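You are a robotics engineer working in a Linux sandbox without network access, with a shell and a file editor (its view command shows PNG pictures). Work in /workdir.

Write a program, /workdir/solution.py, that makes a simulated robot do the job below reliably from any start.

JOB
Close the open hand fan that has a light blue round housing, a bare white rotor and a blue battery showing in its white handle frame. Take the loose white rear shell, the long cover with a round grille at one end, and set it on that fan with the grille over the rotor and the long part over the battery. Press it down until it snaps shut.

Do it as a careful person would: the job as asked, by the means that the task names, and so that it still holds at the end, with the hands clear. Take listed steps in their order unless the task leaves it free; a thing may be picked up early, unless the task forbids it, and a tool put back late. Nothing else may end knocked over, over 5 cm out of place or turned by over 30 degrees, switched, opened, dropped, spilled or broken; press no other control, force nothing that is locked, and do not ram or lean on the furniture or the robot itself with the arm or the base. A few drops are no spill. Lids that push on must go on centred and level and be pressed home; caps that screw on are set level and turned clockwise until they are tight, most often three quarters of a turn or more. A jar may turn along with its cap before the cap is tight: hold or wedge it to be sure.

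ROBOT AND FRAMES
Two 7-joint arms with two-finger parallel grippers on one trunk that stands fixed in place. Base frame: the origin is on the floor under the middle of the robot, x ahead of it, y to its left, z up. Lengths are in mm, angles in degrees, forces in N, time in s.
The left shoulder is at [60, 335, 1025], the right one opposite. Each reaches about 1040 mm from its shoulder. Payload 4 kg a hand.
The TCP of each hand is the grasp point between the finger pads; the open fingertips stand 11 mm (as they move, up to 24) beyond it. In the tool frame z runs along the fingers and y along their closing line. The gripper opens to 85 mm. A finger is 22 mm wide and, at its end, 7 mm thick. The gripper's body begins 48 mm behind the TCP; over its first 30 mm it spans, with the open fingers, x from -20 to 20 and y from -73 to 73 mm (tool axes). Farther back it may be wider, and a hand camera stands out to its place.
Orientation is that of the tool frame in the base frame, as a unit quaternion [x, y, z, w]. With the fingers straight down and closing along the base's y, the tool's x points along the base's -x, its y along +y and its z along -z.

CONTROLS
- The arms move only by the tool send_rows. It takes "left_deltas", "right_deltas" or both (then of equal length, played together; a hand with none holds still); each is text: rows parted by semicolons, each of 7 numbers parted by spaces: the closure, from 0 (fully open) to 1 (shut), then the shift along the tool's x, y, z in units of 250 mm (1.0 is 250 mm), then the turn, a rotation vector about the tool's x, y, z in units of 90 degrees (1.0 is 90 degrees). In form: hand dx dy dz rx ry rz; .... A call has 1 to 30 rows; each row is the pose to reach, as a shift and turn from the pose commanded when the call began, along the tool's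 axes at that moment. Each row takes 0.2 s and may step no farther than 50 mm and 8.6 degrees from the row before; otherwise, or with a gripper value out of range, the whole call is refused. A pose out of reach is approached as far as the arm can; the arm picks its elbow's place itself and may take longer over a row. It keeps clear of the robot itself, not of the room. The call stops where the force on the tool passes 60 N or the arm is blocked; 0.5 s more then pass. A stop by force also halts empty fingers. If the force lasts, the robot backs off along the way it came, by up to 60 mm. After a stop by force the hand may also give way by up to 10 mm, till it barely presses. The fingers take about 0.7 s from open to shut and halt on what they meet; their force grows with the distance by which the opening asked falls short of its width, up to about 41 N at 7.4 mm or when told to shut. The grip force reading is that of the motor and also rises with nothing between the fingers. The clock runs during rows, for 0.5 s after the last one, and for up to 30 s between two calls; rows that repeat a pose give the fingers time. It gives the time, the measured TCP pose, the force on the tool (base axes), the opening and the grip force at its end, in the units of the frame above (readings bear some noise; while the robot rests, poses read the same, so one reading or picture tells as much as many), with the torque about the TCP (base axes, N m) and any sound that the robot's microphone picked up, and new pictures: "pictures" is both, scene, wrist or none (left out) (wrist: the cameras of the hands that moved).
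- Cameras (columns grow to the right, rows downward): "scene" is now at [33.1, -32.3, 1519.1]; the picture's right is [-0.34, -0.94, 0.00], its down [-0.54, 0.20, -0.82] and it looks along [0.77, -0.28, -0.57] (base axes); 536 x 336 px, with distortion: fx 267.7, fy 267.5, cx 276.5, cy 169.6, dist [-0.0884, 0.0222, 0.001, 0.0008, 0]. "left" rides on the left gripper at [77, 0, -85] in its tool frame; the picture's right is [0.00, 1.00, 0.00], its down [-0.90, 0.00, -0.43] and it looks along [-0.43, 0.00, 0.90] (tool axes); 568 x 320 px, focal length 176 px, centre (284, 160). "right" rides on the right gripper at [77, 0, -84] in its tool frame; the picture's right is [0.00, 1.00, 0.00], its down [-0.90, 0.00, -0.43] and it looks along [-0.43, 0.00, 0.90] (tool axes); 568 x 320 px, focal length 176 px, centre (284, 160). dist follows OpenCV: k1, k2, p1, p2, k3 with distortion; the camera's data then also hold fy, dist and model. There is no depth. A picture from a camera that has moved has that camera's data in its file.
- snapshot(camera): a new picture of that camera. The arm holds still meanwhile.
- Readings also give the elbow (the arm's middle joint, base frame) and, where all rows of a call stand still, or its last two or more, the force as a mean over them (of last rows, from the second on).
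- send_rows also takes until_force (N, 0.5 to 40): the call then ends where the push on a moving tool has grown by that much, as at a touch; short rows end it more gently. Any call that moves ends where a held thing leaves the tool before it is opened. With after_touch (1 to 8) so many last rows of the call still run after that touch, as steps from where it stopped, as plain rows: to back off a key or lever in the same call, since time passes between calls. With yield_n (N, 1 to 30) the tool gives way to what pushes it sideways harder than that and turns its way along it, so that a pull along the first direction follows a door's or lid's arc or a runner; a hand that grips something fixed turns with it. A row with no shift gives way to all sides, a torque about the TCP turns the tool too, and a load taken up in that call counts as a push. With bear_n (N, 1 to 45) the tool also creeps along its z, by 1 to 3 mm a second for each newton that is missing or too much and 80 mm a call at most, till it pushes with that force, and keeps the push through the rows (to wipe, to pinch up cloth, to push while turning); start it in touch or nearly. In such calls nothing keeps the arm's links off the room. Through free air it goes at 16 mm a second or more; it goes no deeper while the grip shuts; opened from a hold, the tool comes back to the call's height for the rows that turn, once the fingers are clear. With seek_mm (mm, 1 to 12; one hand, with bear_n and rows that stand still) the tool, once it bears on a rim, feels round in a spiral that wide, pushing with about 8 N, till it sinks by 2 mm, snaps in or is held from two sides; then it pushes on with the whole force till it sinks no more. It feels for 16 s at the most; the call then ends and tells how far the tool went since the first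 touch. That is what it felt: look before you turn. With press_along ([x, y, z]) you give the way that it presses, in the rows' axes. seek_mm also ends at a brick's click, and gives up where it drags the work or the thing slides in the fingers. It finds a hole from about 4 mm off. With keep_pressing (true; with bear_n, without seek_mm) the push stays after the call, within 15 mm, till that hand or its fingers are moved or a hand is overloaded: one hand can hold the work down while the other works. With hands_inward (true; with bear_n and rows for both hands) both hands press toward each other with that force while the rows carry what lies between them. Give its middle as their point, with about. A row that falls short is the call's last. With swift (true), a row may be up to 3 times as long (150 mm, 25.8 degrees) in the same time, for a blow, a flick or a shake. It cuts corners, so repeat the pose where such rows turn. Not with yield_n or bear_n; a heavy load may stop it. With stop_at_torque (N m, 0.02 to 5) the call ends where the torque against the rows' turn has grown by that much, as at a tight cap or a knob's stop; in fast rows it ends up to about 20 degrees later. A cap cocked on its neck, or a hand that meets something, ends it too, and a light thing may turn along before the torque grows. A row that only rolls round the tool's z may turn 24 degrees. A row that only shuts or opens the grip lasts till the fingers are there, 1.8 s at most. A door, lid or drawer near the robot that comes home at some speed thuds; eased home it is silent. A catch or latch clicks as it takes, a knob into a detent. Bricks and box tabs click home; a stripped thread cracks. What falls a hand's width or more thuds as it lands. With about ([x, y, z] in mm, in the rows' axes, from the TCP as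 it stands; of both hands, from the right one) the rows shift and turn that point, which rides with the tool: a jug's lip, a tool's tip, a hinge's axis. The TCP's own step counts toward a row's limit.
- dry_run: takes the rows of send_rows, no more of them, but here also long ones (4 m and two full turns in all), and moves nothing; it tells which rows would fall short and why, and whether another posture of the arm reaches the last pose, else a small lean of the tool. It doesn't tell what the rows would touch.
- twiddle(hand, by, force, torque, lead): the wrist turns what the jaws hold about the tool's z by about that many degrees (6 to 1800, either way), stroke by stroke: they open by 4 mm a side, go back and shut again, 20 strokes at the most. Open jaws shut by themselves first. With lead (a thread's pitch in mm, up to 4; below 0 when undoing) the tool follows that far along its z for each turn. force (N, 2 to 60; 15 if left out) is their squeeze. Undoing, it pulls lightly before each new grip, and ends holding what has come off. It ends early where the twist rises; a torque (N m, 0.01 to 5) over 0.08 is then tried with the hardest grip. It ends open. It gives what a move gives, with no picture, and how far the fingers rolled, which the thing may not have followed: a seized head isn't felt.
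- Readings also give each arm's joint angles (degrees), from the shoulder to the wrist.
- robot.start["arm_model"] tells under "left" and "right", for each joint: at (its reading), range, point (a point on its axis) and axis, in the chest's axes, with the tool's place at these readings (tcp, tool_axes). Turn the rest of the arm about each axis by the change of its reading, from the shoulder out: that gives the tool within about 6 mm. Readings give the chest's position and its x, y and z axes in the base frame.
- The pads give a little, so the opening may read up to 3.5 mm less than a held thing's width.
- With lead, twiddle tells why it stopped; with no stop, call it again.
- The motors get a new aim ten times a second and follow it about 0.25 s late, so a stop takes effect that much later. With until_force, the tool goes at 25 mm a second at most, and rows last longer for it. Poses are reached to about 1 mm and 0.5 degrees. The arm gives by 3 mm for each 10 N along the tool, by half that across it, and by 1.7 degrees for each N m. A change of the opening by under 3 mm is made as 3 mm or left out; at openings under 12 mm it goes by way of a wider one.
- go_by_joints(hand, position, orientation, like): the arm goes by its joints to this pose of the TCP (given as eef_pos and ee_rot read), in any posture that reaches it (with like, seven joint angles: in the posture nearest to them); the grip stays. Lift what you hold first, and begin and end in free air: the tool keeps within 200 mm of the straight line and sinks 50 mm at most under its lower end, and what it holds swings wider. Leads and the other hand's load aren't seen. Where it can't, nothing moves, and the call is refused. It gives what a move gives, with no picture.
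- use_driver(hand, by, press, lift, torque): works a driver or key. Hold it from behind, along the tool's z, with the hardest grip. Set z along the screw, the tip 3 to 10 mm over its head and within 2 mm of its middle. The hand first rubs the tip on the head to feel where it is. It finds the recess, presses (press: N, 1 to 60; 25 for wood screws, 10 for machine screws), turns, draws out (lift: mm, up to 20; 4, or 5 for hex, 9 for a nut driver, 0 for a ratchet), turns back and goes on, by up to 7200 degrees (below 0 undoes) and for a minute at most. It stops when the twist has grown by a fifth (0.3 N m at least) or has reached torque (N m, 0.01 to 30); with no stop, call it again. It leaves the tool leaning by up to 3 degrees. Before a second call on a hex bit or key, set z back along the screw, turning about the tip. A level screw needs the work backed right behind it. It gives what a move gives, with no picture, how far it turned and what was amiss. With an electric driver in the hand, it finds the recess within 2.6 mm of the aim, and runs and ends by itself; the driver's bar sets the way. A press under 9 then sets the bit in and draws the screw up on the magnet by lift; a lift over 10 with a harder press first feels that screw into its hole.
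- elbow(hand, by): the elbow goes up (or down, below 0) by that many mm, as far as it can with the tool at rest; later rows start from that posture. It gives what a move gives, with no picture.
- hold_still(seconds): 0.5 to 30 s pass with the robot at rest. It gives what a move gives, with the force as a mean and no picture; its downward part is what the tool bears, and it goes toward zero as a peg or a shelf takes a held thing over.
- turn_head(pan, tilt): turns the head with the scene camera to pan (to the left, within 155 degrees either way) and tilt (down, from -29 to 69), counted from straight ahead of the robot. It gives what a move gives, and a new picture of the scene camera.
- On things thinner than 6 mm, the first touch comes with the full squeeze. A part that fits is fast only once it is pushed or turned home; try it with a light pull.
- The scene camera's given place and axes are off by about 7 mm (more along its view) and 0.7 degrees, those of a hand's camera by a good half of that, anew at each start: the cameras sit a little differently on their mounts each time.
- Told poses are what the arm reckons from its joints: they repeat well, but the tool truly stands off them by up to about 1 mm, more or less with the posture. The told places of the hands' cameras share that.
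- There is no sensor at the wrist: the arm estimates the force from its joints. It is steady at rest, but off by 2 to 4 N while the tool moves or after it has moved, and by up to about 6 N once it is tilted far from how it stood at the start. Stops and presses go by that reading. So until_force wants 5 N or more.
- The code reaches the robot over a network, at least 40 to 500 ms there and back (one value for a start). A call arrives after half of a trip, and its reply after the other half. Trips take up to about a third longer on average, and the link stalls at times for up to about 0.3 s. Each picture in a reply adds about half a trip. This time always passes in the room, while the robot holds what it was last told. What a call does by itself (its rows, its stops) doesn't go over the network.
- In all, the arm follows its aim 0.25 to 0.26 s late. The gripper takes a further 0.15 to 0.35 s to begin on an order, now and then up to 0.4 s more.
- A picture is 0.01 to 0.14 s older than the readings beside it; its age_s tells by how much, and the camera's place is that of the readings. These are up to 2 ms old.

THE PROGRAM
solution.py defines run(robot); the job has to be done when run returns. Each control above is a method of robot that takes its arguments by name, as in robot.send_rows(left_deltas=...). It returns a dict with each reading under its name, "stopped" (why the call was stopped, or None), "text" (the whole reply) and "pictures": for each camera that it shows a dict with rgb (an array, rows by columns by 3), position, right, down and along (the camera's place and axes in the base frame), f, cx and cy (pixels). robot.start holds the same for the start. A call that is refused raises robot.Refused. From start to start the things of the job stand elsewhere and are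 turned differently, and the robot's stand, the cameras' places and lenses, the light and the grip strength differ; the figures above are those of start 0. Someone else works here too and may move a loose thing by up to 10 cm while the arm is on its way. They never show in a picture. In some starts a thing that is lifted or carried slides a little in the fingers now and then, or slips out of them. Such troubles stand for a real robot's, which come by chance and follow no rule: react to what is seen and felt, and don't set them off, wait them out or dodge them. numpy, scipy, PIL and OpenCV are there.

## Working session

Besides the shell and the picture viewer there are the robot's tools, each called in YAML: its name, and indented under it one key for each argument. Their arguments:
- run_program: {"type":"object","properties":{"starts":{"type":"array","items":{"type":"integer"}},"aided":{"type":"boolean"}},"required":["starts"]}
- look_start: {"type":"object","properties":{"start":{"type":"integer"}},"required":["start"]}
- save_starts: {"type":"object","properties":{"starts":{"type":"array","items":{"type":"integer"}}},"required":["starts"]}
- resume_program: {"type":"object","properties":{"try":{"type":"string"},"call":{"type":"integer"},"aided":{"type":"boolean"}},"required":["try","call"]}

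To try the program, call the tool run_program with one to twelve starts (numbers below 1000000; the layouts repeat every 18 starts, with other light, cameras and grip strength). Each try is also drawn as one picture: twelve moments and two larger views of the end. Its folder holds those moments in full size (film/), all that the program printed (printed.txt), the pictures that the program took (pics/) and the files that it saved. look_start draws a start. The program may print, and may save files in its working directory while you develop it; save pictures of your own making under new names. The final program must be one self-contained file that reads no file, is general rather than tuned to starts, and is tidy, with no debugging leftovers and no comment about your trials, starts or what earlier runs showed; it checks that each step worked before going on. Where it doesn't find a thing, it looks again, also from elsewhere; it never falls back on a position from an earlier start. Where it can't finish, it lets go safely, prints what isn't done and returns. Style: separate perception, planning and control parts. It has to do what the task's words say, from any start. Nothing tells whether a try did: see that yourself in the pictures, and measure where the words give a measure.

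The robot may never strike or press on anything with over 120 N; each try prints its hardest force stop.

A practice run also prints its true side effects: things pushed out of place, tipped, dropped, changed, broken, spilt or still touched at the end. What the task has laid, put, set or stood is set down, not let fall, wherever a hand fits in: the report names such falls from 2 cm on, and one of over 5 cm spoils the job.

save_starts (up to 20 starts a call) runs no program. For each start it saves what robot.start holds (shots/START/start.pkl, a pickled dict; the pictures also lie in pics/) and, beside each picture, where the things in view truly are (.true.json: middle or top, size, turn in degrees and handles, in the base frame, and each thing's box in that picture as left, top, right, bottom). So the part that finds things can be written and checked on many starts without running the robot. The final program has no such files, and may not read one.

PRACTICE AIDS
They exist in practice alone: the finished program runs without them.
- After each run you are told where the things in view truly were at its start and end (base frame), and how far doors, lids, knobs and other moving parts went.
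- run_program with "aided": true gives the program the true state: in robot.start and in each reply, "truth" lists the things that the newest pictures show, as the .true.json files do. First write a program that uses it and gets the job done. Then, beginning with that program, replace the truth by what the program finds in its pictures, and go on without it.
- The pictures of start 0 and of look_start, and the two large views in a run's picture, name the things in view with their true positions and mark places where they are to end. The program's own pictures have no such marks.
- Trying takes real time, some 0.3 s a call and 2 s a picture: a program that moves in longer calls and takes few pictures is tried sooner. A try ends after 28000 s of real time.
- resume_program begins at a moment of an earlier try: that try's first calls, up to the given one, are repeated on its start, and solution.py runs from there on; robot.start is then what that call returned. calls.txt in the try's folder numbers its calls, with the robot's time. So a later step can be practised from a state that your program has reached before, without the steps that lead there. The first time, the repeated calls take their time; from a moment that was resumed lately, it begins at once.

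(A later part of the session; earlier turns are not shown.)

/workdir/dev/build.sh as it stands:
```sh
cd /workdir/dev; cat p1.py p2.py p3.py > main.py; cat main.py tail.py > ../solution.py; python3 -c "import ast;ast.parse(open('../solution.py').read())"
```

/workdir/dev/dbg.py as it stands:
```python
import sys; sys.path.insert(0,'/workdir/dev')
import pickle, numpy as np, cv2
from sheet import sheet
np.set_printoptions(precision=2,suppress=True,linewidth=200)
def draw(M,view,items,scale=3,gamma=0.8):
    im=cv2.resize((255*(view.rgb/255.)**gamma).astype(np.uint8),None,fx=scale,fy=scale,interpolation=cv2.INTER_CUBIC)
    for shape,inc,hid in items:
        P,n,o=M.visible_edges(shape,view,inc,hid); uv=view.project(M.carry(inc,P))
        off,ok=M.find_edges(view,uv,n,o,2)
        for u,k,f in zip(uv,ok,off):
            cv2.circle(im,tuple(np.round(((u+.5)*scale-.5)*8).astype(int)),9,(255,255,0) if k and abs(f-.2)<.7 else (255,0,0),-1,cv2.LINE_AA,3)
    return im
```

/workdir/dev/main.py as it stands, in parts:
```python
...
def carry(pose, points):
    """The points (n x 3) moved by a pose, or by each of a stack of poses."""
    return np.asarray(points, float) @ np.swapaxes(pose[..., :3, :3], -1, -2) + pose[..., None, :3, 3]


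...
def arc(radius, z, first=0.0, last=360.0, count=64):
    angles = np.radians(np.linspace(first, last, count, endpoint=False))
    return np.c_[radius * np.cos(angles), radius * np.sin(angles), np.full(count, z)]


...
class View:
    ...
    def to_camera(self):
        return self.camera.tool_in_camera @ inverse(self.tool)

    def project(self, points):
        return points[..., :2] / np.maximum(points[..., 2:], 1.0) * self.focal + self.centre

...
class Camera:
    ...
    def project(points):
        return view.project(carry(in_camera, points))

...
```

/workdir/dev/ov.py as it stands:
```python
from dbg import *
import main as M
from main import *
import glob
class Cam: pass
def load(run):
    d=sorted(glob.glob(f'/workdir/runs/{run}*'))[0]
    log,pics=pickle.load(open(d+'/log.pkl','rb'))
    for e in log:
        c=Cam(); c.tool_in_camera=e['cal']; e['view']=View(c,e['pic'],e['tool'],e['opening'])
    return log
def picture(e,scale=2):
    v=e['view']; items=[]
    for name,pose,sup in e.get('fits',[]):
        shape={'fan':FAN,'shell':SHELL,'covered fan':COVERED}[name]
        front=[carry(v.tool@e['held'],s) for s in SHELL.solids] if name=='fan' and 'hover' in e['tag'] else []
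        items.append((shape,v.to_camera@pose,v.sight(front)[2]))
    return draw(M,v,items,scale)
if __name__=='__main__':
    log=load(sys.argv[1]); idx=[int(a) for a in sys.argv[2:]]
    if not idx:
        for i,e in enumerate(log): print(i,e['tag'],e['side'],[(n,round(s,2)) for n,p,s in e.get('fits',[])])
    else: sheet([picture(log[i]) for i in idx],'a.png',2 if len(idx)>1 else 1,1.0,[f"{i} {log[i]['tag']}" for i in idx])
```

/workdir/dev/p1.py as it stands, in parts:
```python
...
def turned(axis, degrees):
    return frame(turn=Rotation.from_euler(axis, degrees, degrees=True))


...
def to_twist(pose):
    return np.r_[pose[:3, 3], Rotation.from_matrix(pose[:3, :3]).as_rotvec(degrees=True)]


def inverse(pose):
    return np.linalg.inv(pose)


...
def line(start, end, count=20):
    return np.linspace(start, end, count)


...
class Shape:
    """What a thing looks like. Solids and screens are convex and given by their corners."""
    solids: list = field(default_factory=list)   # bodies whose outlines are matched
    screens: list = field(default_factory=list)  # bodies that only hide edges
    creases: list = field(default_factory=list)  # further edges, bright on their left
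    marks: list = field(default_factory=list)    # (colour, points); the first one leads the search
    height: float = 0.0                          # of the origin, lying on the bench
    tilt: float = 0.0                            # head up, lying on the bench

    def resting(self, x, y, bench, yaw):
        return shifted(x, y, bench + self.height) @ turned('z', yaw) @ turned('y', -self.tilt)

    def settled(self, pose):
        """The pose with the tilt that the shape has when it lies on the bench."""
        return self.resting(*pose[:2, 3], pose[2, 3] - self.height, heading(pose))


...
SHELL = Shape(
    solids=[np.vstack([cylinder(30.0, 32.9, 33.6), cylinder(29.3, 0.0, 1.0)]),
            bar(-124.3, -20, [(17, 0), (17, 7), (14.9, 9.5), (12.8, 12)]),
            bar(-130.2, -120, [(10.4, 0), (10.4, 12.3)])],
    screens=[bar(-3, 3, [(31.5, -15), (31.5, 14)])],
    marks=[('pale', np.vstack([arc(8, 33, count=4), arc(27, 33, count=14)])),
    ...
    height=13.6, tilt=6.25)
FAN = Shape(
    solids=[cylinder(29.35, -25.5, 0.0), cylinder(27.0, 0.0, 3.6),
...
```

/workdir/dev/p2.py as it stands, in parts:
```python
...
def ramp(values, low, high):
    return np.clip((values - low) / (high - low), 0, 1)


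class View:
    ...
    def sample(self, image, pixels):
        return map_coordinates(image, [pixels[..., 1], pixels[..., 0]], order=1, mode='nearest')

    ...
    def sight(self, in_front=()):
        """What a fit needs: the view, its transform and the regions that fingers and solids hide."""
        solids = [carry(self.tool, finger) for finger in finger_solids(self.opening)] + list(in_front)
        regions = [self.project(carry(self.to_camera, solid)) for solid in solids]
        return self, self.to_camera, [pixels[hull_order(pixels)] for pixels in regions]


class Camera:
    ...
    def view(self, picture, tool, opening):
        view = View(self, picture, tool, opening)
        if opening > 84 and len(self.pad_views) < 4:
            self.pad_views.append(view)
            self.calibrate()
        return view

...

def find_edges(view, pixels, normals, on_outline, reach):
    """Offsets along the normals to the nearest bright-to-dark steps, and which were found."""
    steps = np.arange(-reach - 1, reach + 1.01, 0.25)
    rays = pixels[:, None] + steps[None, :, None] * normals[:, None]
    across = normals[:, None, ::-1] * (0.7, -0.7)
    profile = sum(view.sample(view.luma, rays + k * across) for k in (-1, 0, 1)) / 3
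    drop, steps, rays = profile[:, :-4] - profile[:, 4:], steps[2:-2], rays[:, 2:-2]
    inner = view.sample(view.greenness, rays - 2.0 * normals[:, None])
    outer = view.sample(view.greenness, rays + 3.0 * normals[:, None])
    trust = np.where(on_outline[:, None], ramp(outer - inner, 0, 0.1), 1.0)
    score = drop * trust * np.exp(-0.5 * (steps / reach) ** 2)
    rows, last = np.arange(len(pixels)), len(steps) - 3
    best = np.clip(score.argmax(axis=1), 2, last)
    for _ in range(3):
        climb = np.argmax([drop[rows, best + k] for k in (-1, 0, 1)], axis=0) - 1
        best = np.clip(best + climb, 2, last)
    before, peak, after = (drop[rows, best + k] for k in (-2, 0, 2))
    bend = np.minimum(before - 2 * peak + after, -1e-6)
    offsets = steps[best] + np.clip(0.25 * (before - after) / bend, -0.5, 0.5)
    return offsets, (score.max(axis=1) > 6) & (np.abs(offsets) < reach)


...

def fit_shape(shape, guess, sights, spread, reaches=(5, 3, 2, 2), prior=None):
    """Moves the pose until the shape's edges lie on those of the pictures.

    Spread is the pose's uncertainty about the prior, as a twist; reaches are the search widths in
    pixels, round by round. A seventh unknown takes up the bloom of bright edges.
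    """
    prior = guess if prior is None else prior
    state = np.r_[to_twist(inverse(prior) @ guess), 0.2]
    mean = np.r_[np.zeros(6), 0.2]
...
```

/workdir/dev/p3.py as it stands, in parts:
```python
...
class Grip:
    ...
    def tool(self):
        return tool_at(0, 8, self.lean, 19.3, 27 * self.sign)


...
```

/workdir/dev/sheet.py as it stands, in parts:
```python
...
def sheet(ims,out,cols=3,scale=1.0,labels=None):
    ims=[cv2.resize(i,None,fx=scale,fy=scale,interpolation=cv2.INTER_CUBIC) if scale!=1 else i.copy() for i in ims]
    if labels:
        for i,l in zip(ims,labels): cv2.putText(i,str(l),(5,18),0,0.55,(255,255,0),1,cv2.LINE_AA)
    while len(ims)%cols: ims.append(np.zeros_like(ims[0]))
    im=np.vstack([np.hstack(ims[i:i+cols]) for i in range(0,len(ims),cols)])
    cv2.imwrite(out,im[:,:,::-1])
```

View /workdir/dev/a.png

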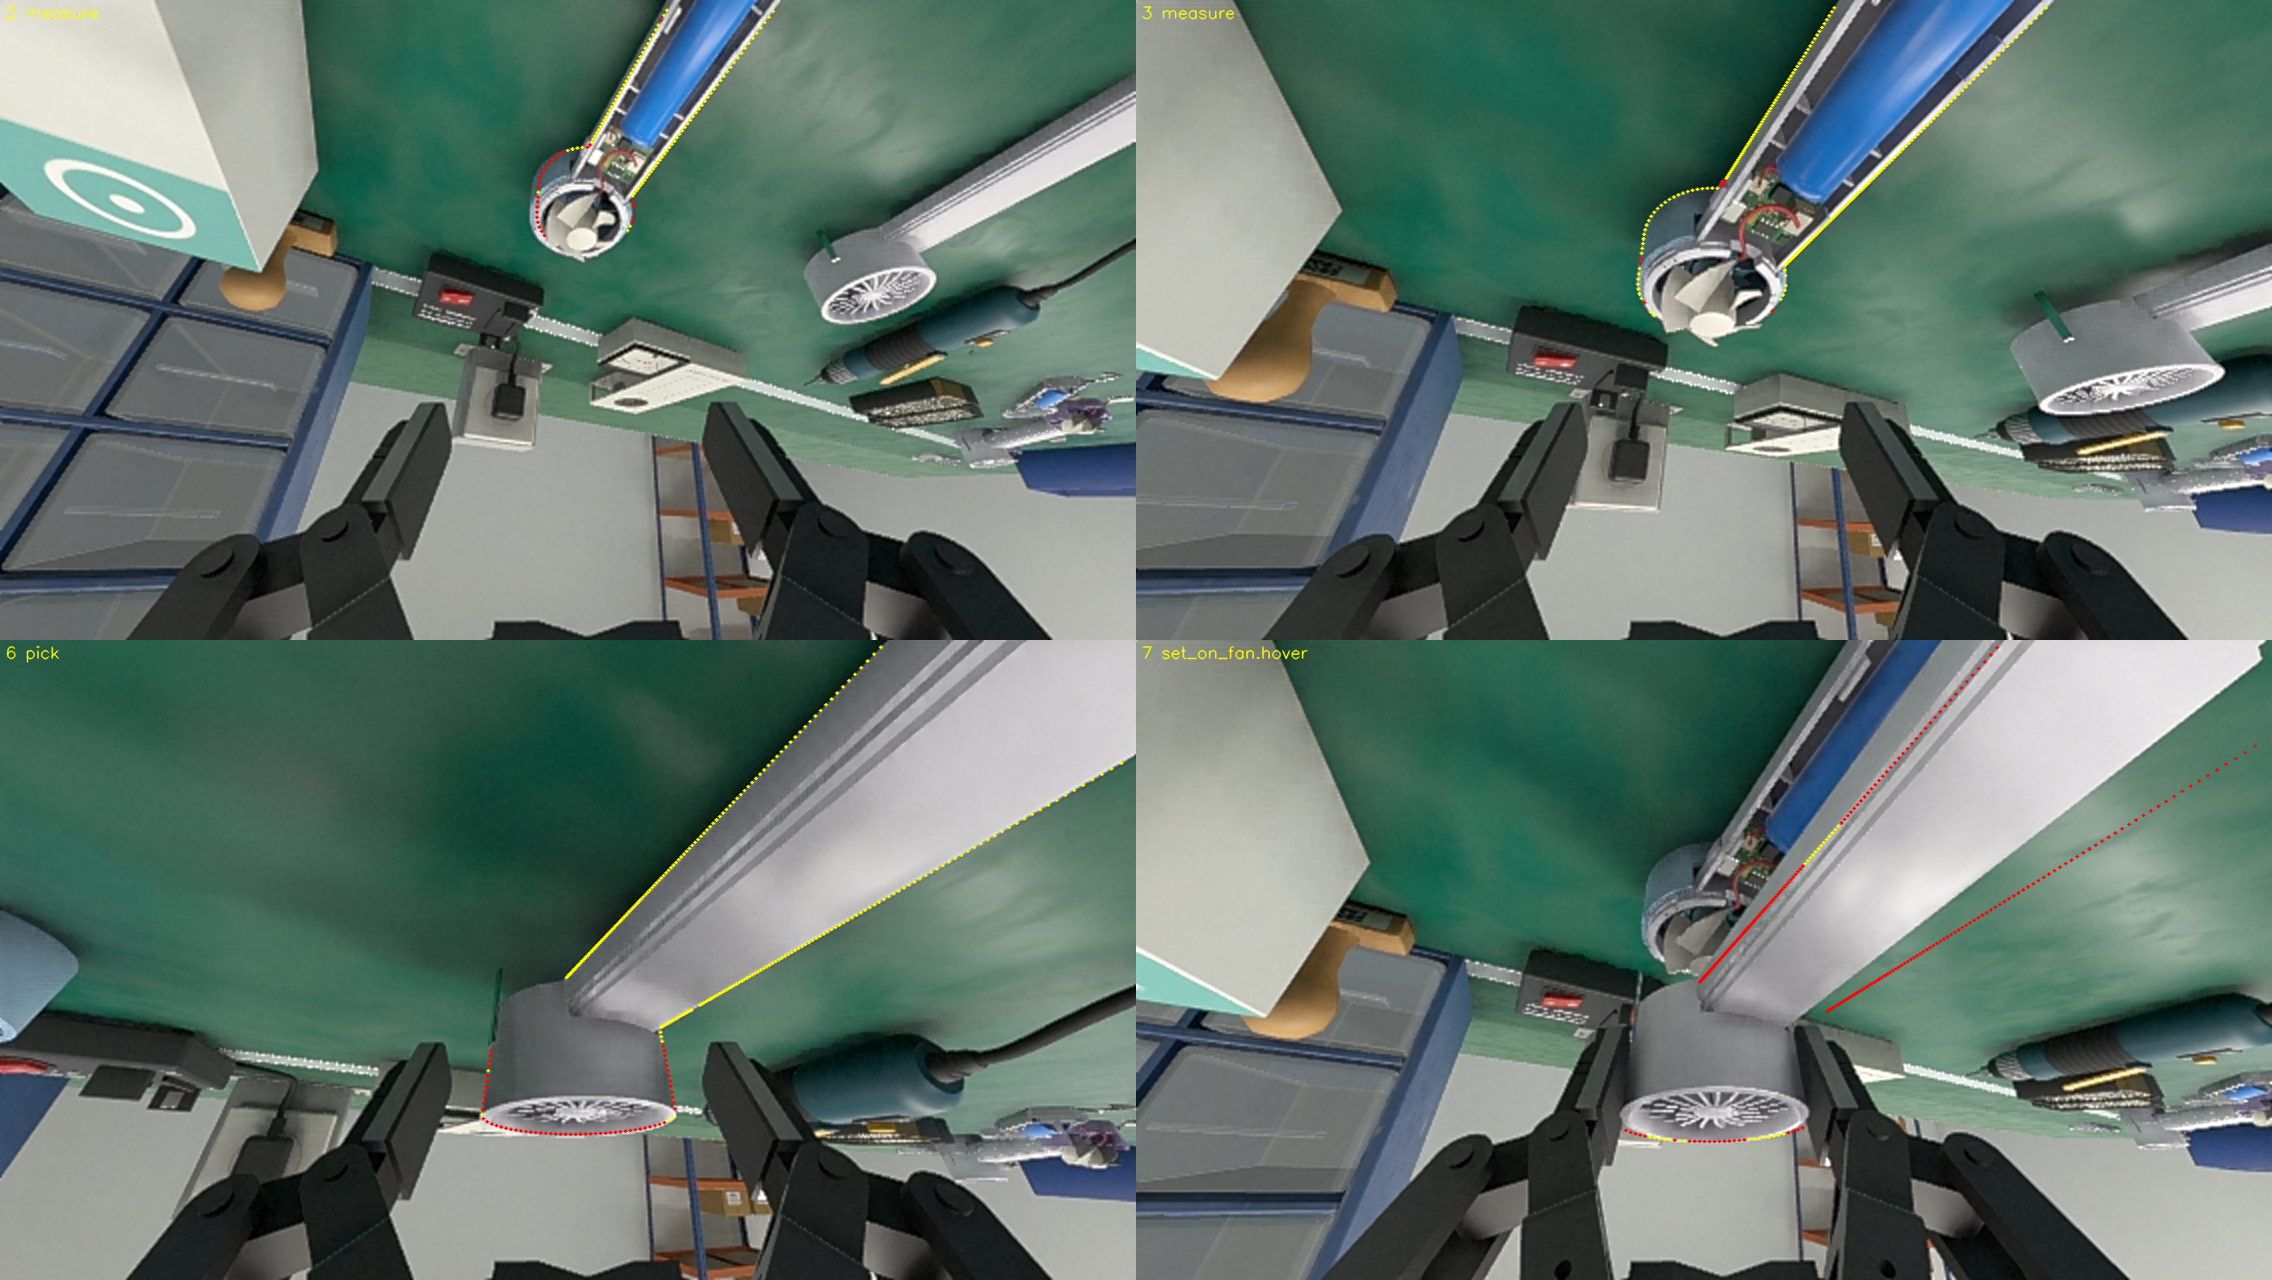

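```bash
cd /workdir/dev && cat > t10.py <<'E'
from ov import *
ims=[]
for run,i in (('019_start2',6),('019_start2',7),('019_start3',7),('019_start3',8)):
    e=load(run)[i]; v=e['view']
    crop=v.rgb[130:270,200:380].astype(np.uint8)
    im=cv2.resize(crop,None,fx=5,fy=5,interpolation=cv2.INTER_CUBIC)
    name,pose,sup=e['fits'][0]
    if sup>.5:
      for pts,col in ((arc(30,33.6),(255,0,0)),(arc(27,33.6),(255,255,0)),(arc(29.5,12,155,205,12),(0,255,255)),(arc(29.3,0,100,260,30),(255,0,255))):
        for u in v.project(carry(v.to_camera@pose,pts)):
            cv2.circle(im,tuple(np.round(((u-(200,130)+.5)*5-.5)*8).astype(int)),10,col,-1,cv2.LINE_AA,3)
    ims.append(im)
sheet(ims,'a.png',2)
E
python3 t10.py
```

```text
(no output)
```

View /workdir/dev/a.png

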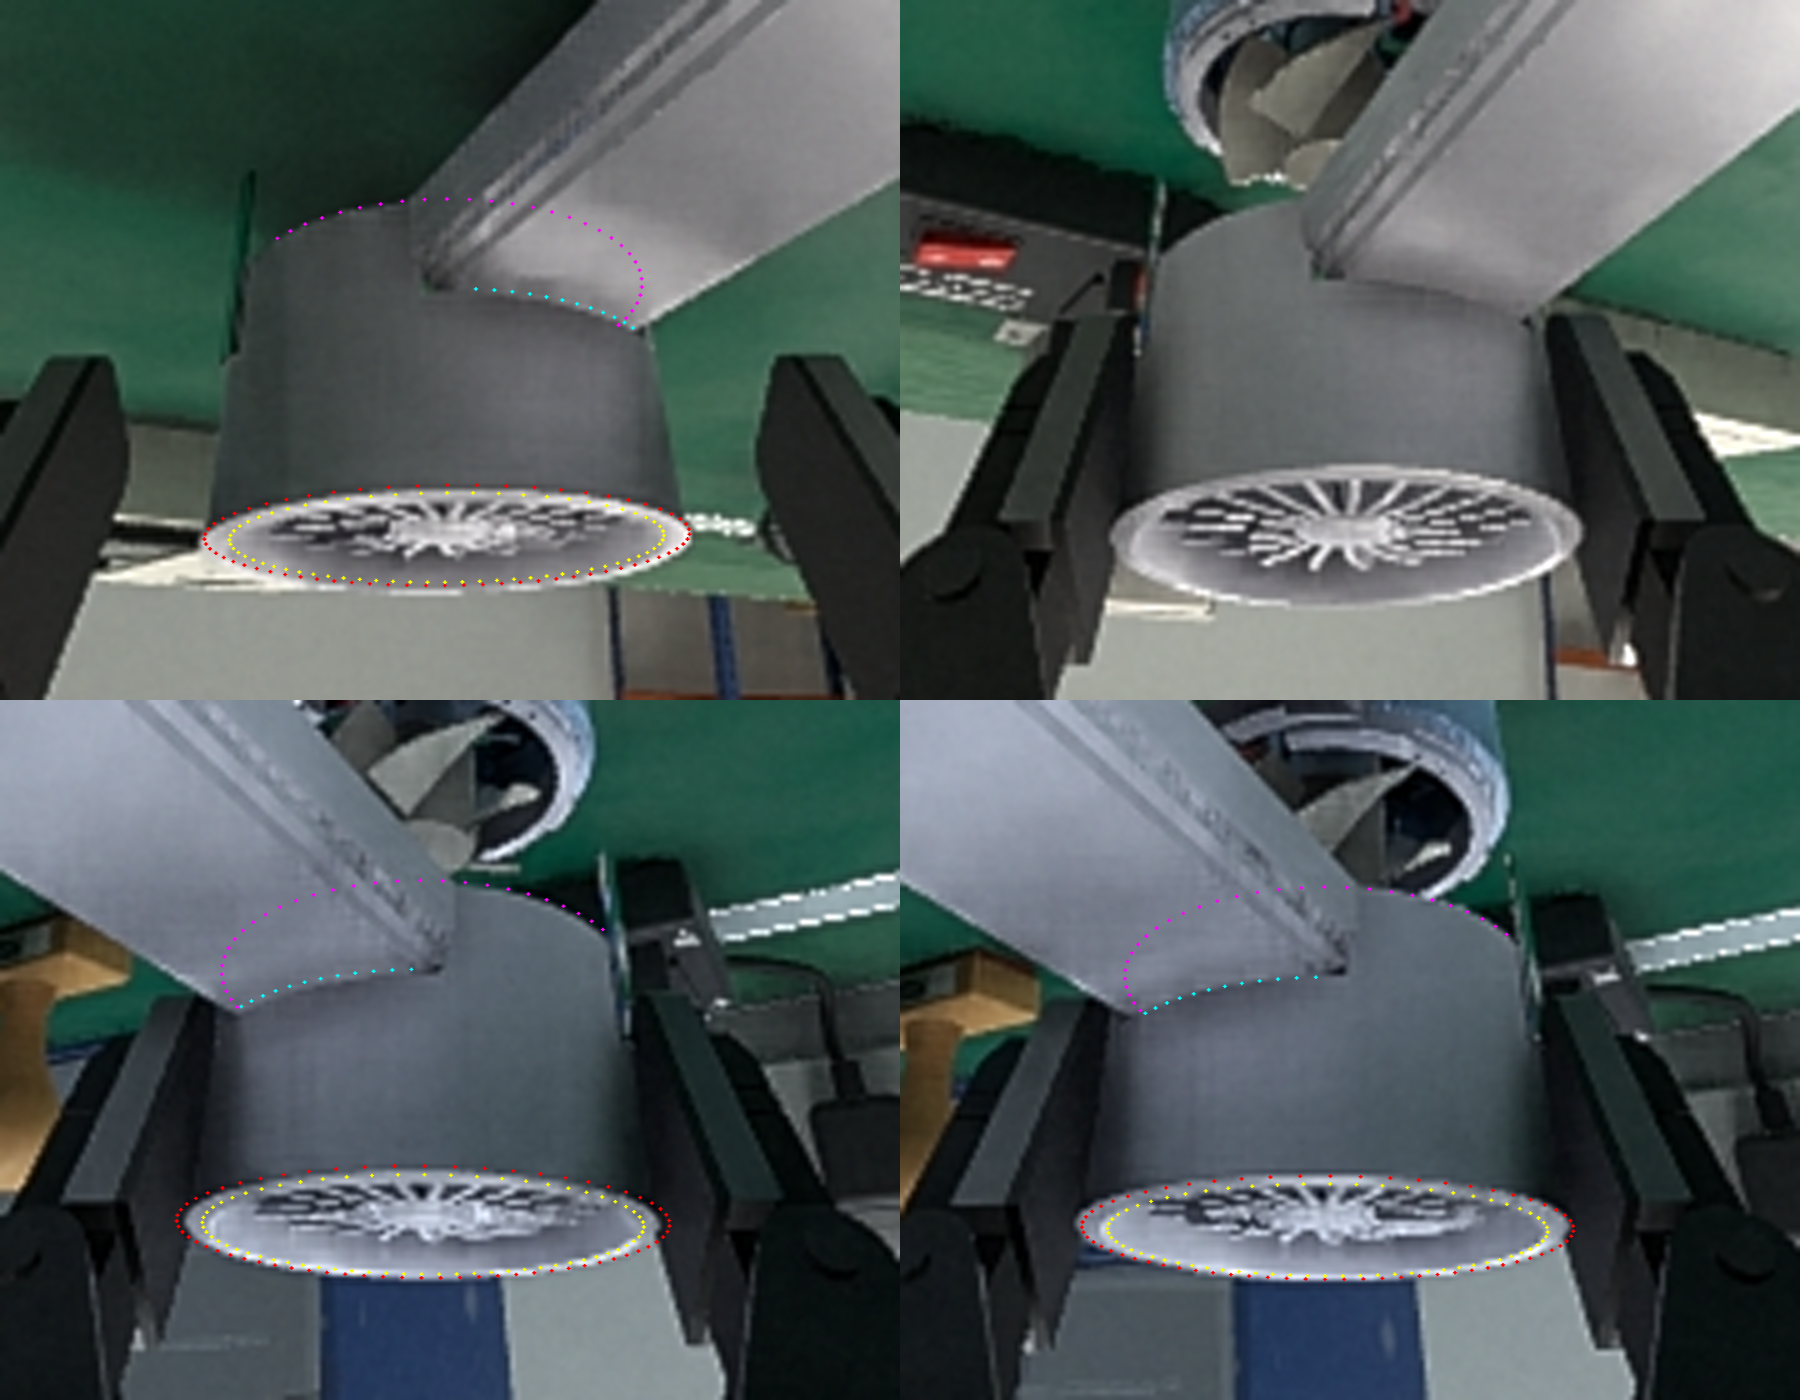

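```bash
cd /workdir/dev && python3 - <<'E'
s=open('p1.py').read()
s=s.replace("FAN = Shape(","""SHELL_IN_HAND = Shape(
    solids=SHELL.solids[1:],
    screens=SHELL.screens + SHELL.solids[:1],
    creases=[arc(30.0, 33.6, 365, 0), arc(29.5, 12, 158, 204, 12),
             line((-120, 12.8, 12), (-30, 12.8, 12)), line((-30, -12.8, 12), (-120, -12.8, 12))])
FAN = Shape(""",1)
s=s.replace("# further edges, bright on their left","# further edges, seen bright on their right")
open('p1.py','w').write(s)
s=open('p2.py').read()
old=s[s.index("def find_edges"):s.index("    rows, last = np.arange(len(pixels))")]
new='''def find_edges(view, pixels, normals, on_outline, reach):
    """Offsets along the normals to the nearest edges, and which were found.

    An edge is a step from bright to dark; on an outline, the bench has to lie beyond it. A wide
    search for an outline goes by colour alone, which is coarser but blind to the part's inner lines.
    """
    steps = np.arange(-reach - 1, reach + 1.01, 0.25)
    rays = pixels[:, None] + steps[None, :, None] * normals[:, None]
    across = normals[:, None, ::-1] * (0.7, -0.7)
    profile = sum(view.sample(view.luma, rays + k * across) for k in (-1, 0, 1)) / 3
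    if reach > 3:
        profile[on_outline] = -300 * view.sample(view.greenness, rays[on_outline])
    drop, steps, rays = profile[:, :-4] - profile[:, 4:], steps[2:-2], rays[:, 2:-2]
    inner = view.sample(view.greenness, rays - 2.0 * normals[:, None])
    outer = view.sample(view.greenness, rays + 3.0 * normals[:, None])
    trust = np.where(on_outline[:, None], ramp(outer - inner, 0, 0.1), 1.0)
    score = drop * trust * np.exp(-0.5 * (steps / reach) ** 2)
'''
s=s.replace(old,new).replace("reaches=(5, 3, 2, 2), prior=None","reaches=(8, 4, 2, 2), prior=None")
open('p2.py','w').write(s)
E
sh build.sh
cat > t11.py <<'E'
from ov import *
def P(p): return np.r_[p[:3,3],Rotation.from_matrix(p[:3,:3]).as_euler('ZYX',degrees=True)]
rng=np.random.default_rng(0); ims=[]
for run,idx,y in (('019_start2',(2,3),-70),('019_start2',(10,11),-70),('019_start2',(14,15),-70),('019_start3',(2,3),-20)):
    log=load(run); vs=[log[i]['view'] for i in idx]
    for k in range(4):
        g=FAN.resting(836.5+rng.normal()*3,y+rng.normal()*3,760+rng.normal()*3,2+rng.normal())
        f=fit_shape(FAN,g,[v.sight() for v in vs],(8,8,8,.3,.3,5)); print(run,P(f.pose),round(f.support,2))
    if idx[0]==2:
        for v in vs: ims.append(draw(M,v,[(FAN,v.to_camera@f.pose,v.sight()[2])],4)[:800,700:1600])
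sheet(ims,'a.png',2)
ims=[]
for run,idx in (('019_start2',(6,7)),('019_start3',(6,7,8))):
    log=load(run); held=inverse(log[6]['tool'])@log[6]['fits'][0][1]
    for i in idx:
        v=log[i]['view']
        fs=[(a,fit_shape(SHELL_IN_HAND,v.tool@turned('y',a)@held,[v.sight()],(3,3,3,3,3,3))) for a in np.arange(-15,16,2.5)]
        print(run,i,[(a,round(f.support,2)) for a,f in fs if f.support>.4])
        f=max(fs,key=lambda t:t[1].support)[1]
        print('   part',to_twist(inverse(v.tool@held)@f.pose),'tool',to_twist(inverse(v.tool)@f.pose@inverse(held)))
        ims.append(draw(M,v,[(SHELL_IN_HAND,v.to_camera@f.pose,v.sight()[2])],2))
sheet(ims[:2]+ims[3:],'b.png',2)
E
python3 t11.py
```

```text
019_start2 [836.98 -70.36 789.02   1.74  -7.76  -0.25] 0.72
019_start2 [836.98 -70.38 789.02   1.72  -7.78  -0.15] 0.71
019_start2 [836.97 -70.36 789.03   1.74  -7.76  -0.25] 0.72
019_start2 [836.96 -70.35 789.04   1.75  -7.74  -0.35] 0.72
019_start2 [836.39 -70.71 790.36   1.67  -7.97  -0.15] 0.39
019_start2 [836.4  -70.68 790.35   1.69  -7.95  -0.23] 0.39
019_start2 [836.37 -70.67 790.38   1.71  -7.93  -0.38] 0.4
019_start2 [836.38 -70.68 790.36   1.7   -7.95  -0.3 ] 0.39
019_start2 [836.39 -70.9  790.07   1.49  -7.92  -0.19] 0.48
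019_start2 [836.37 -70.93 790.08   1.48  -7.94  -0.07] 0.48
019_start2 [836.4  -70.92 790.08   1.48  -7.93  -0.14] 0.49
019_start2 [836.4  -70.92 790.05   1.47  -7.95  -0.01] 0.48
019_start3 [836.62 -20.45 789.98   2.5   -7.52   0.07] 0.95
019_start3 [836.61 -20.46 790.02   2.48  -7.5    0.26] 0.93
019_start3 [836.63 -20.46 789.99   2.49  -7.51   0.14] 0.95
019_start3 [836.6  -20.45 790.02   2.49  -7.52   0.16] 0.93
019_start2 6 [(np.float64(-15.0), np.float64(0.88)), (np.float64(-10.0), np.float64(0.74)), (np.float64(-7.5), np.float64(0.74)), (np.float64(-5.0), np.float64(1.0)), (np.float64(-2.5), np.float64(1.0)), (np.float64(0.0), np.float64(1.0)), (np.float64(2.5), np.float64(1.0)), (np.float64(5.0), np.float64(1.0)), (np.float64(7.5), np.float64(0.95)), (np.float64(10.0), np.float64(0.76))]
   part [ 2.09  5.48 -3.92 16.09 -0.38 -0.29] tool [  2.37  -2.37   6.01 -12.17  -7.67   7.23]
019_start2 7 [(np.float64(-15.0), np.float64(0.59)), (np.float64(-12.5), np.float64(0.84)), (np.float64(-10.0), np.float64(0.85)), (np.float64(-7.5), np.float64(0.86)), (np.float64(-5.0), np.float64(0.88)), (np.float64(-2.5), np.float64(0.87)), (np.float64(2.5), np.float64(0.88))]
   part [ 1.68  2.48 -1.31  4.66 -3.76  3.06] tool [ 1.07 -0.31  2.25 -3.64 -5.46 -1.47]
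019_start3 6 [(np.float64(-10.0), np.float64(0.73)), (np.float64(-7.5), np.float64(0.73)), (np.float64(-5.0), np.float64(1.0)), (np.float64(-2.5), np.float64(1.0)), (np.float64(0.0), np.float64(1.0)), (np.float64(2.5), np.float64(1.0)), (np.float64(5.0), np.float64(1.0)), (np.float64(7.5), np.float64(1.0)), (np.float64(10.0), np.float64(0.76))]
   part [  1.95  -5.25  -4.08 -16.18  -0.05   0.06] tool [ 2.44  2.36  6.22 12.47 -7.44 -7.13]
019_start3 7 [(np.float64(-10.0), np.float64(0.55)), (np.float64(-7.5), np.float64(0.73)), (np.float64(-5.0), np.float64(0.72)), (np.float64(-2.5), np.float64(0.85)), (np.float64(0.0), np.float64(0.85)), (np.float64(2.5), np.float64(0.85))]
   part [-1.03 -1.91 -3.06 -2.39  0.11 -0.28] tool [ 2.05 -1.14  2.63  2.03 -0.99 -0.83]
019_start3 8 [(np.float64(-10.0), np.float64(0.6)), (np.float64(-7.5), np.float64(0.59)), (np.float64(-5.0), np.float64(0.89)), (np.float64(-2.5), np.float64(0.89)), (np.float64(0.0), np.float64(0.88)), (np.float64(2.5), np.float64(0.87)), (np.float64(5.0), np.float64(0.87)), (np.float64(7.5), np.float64(0.63))]
   part [  0.99  -4.61  -4.62 -16.15   0.11   0.35] tool [ 3.64  2.46  6.11 12.37 -7.29 -7.4 ]
```

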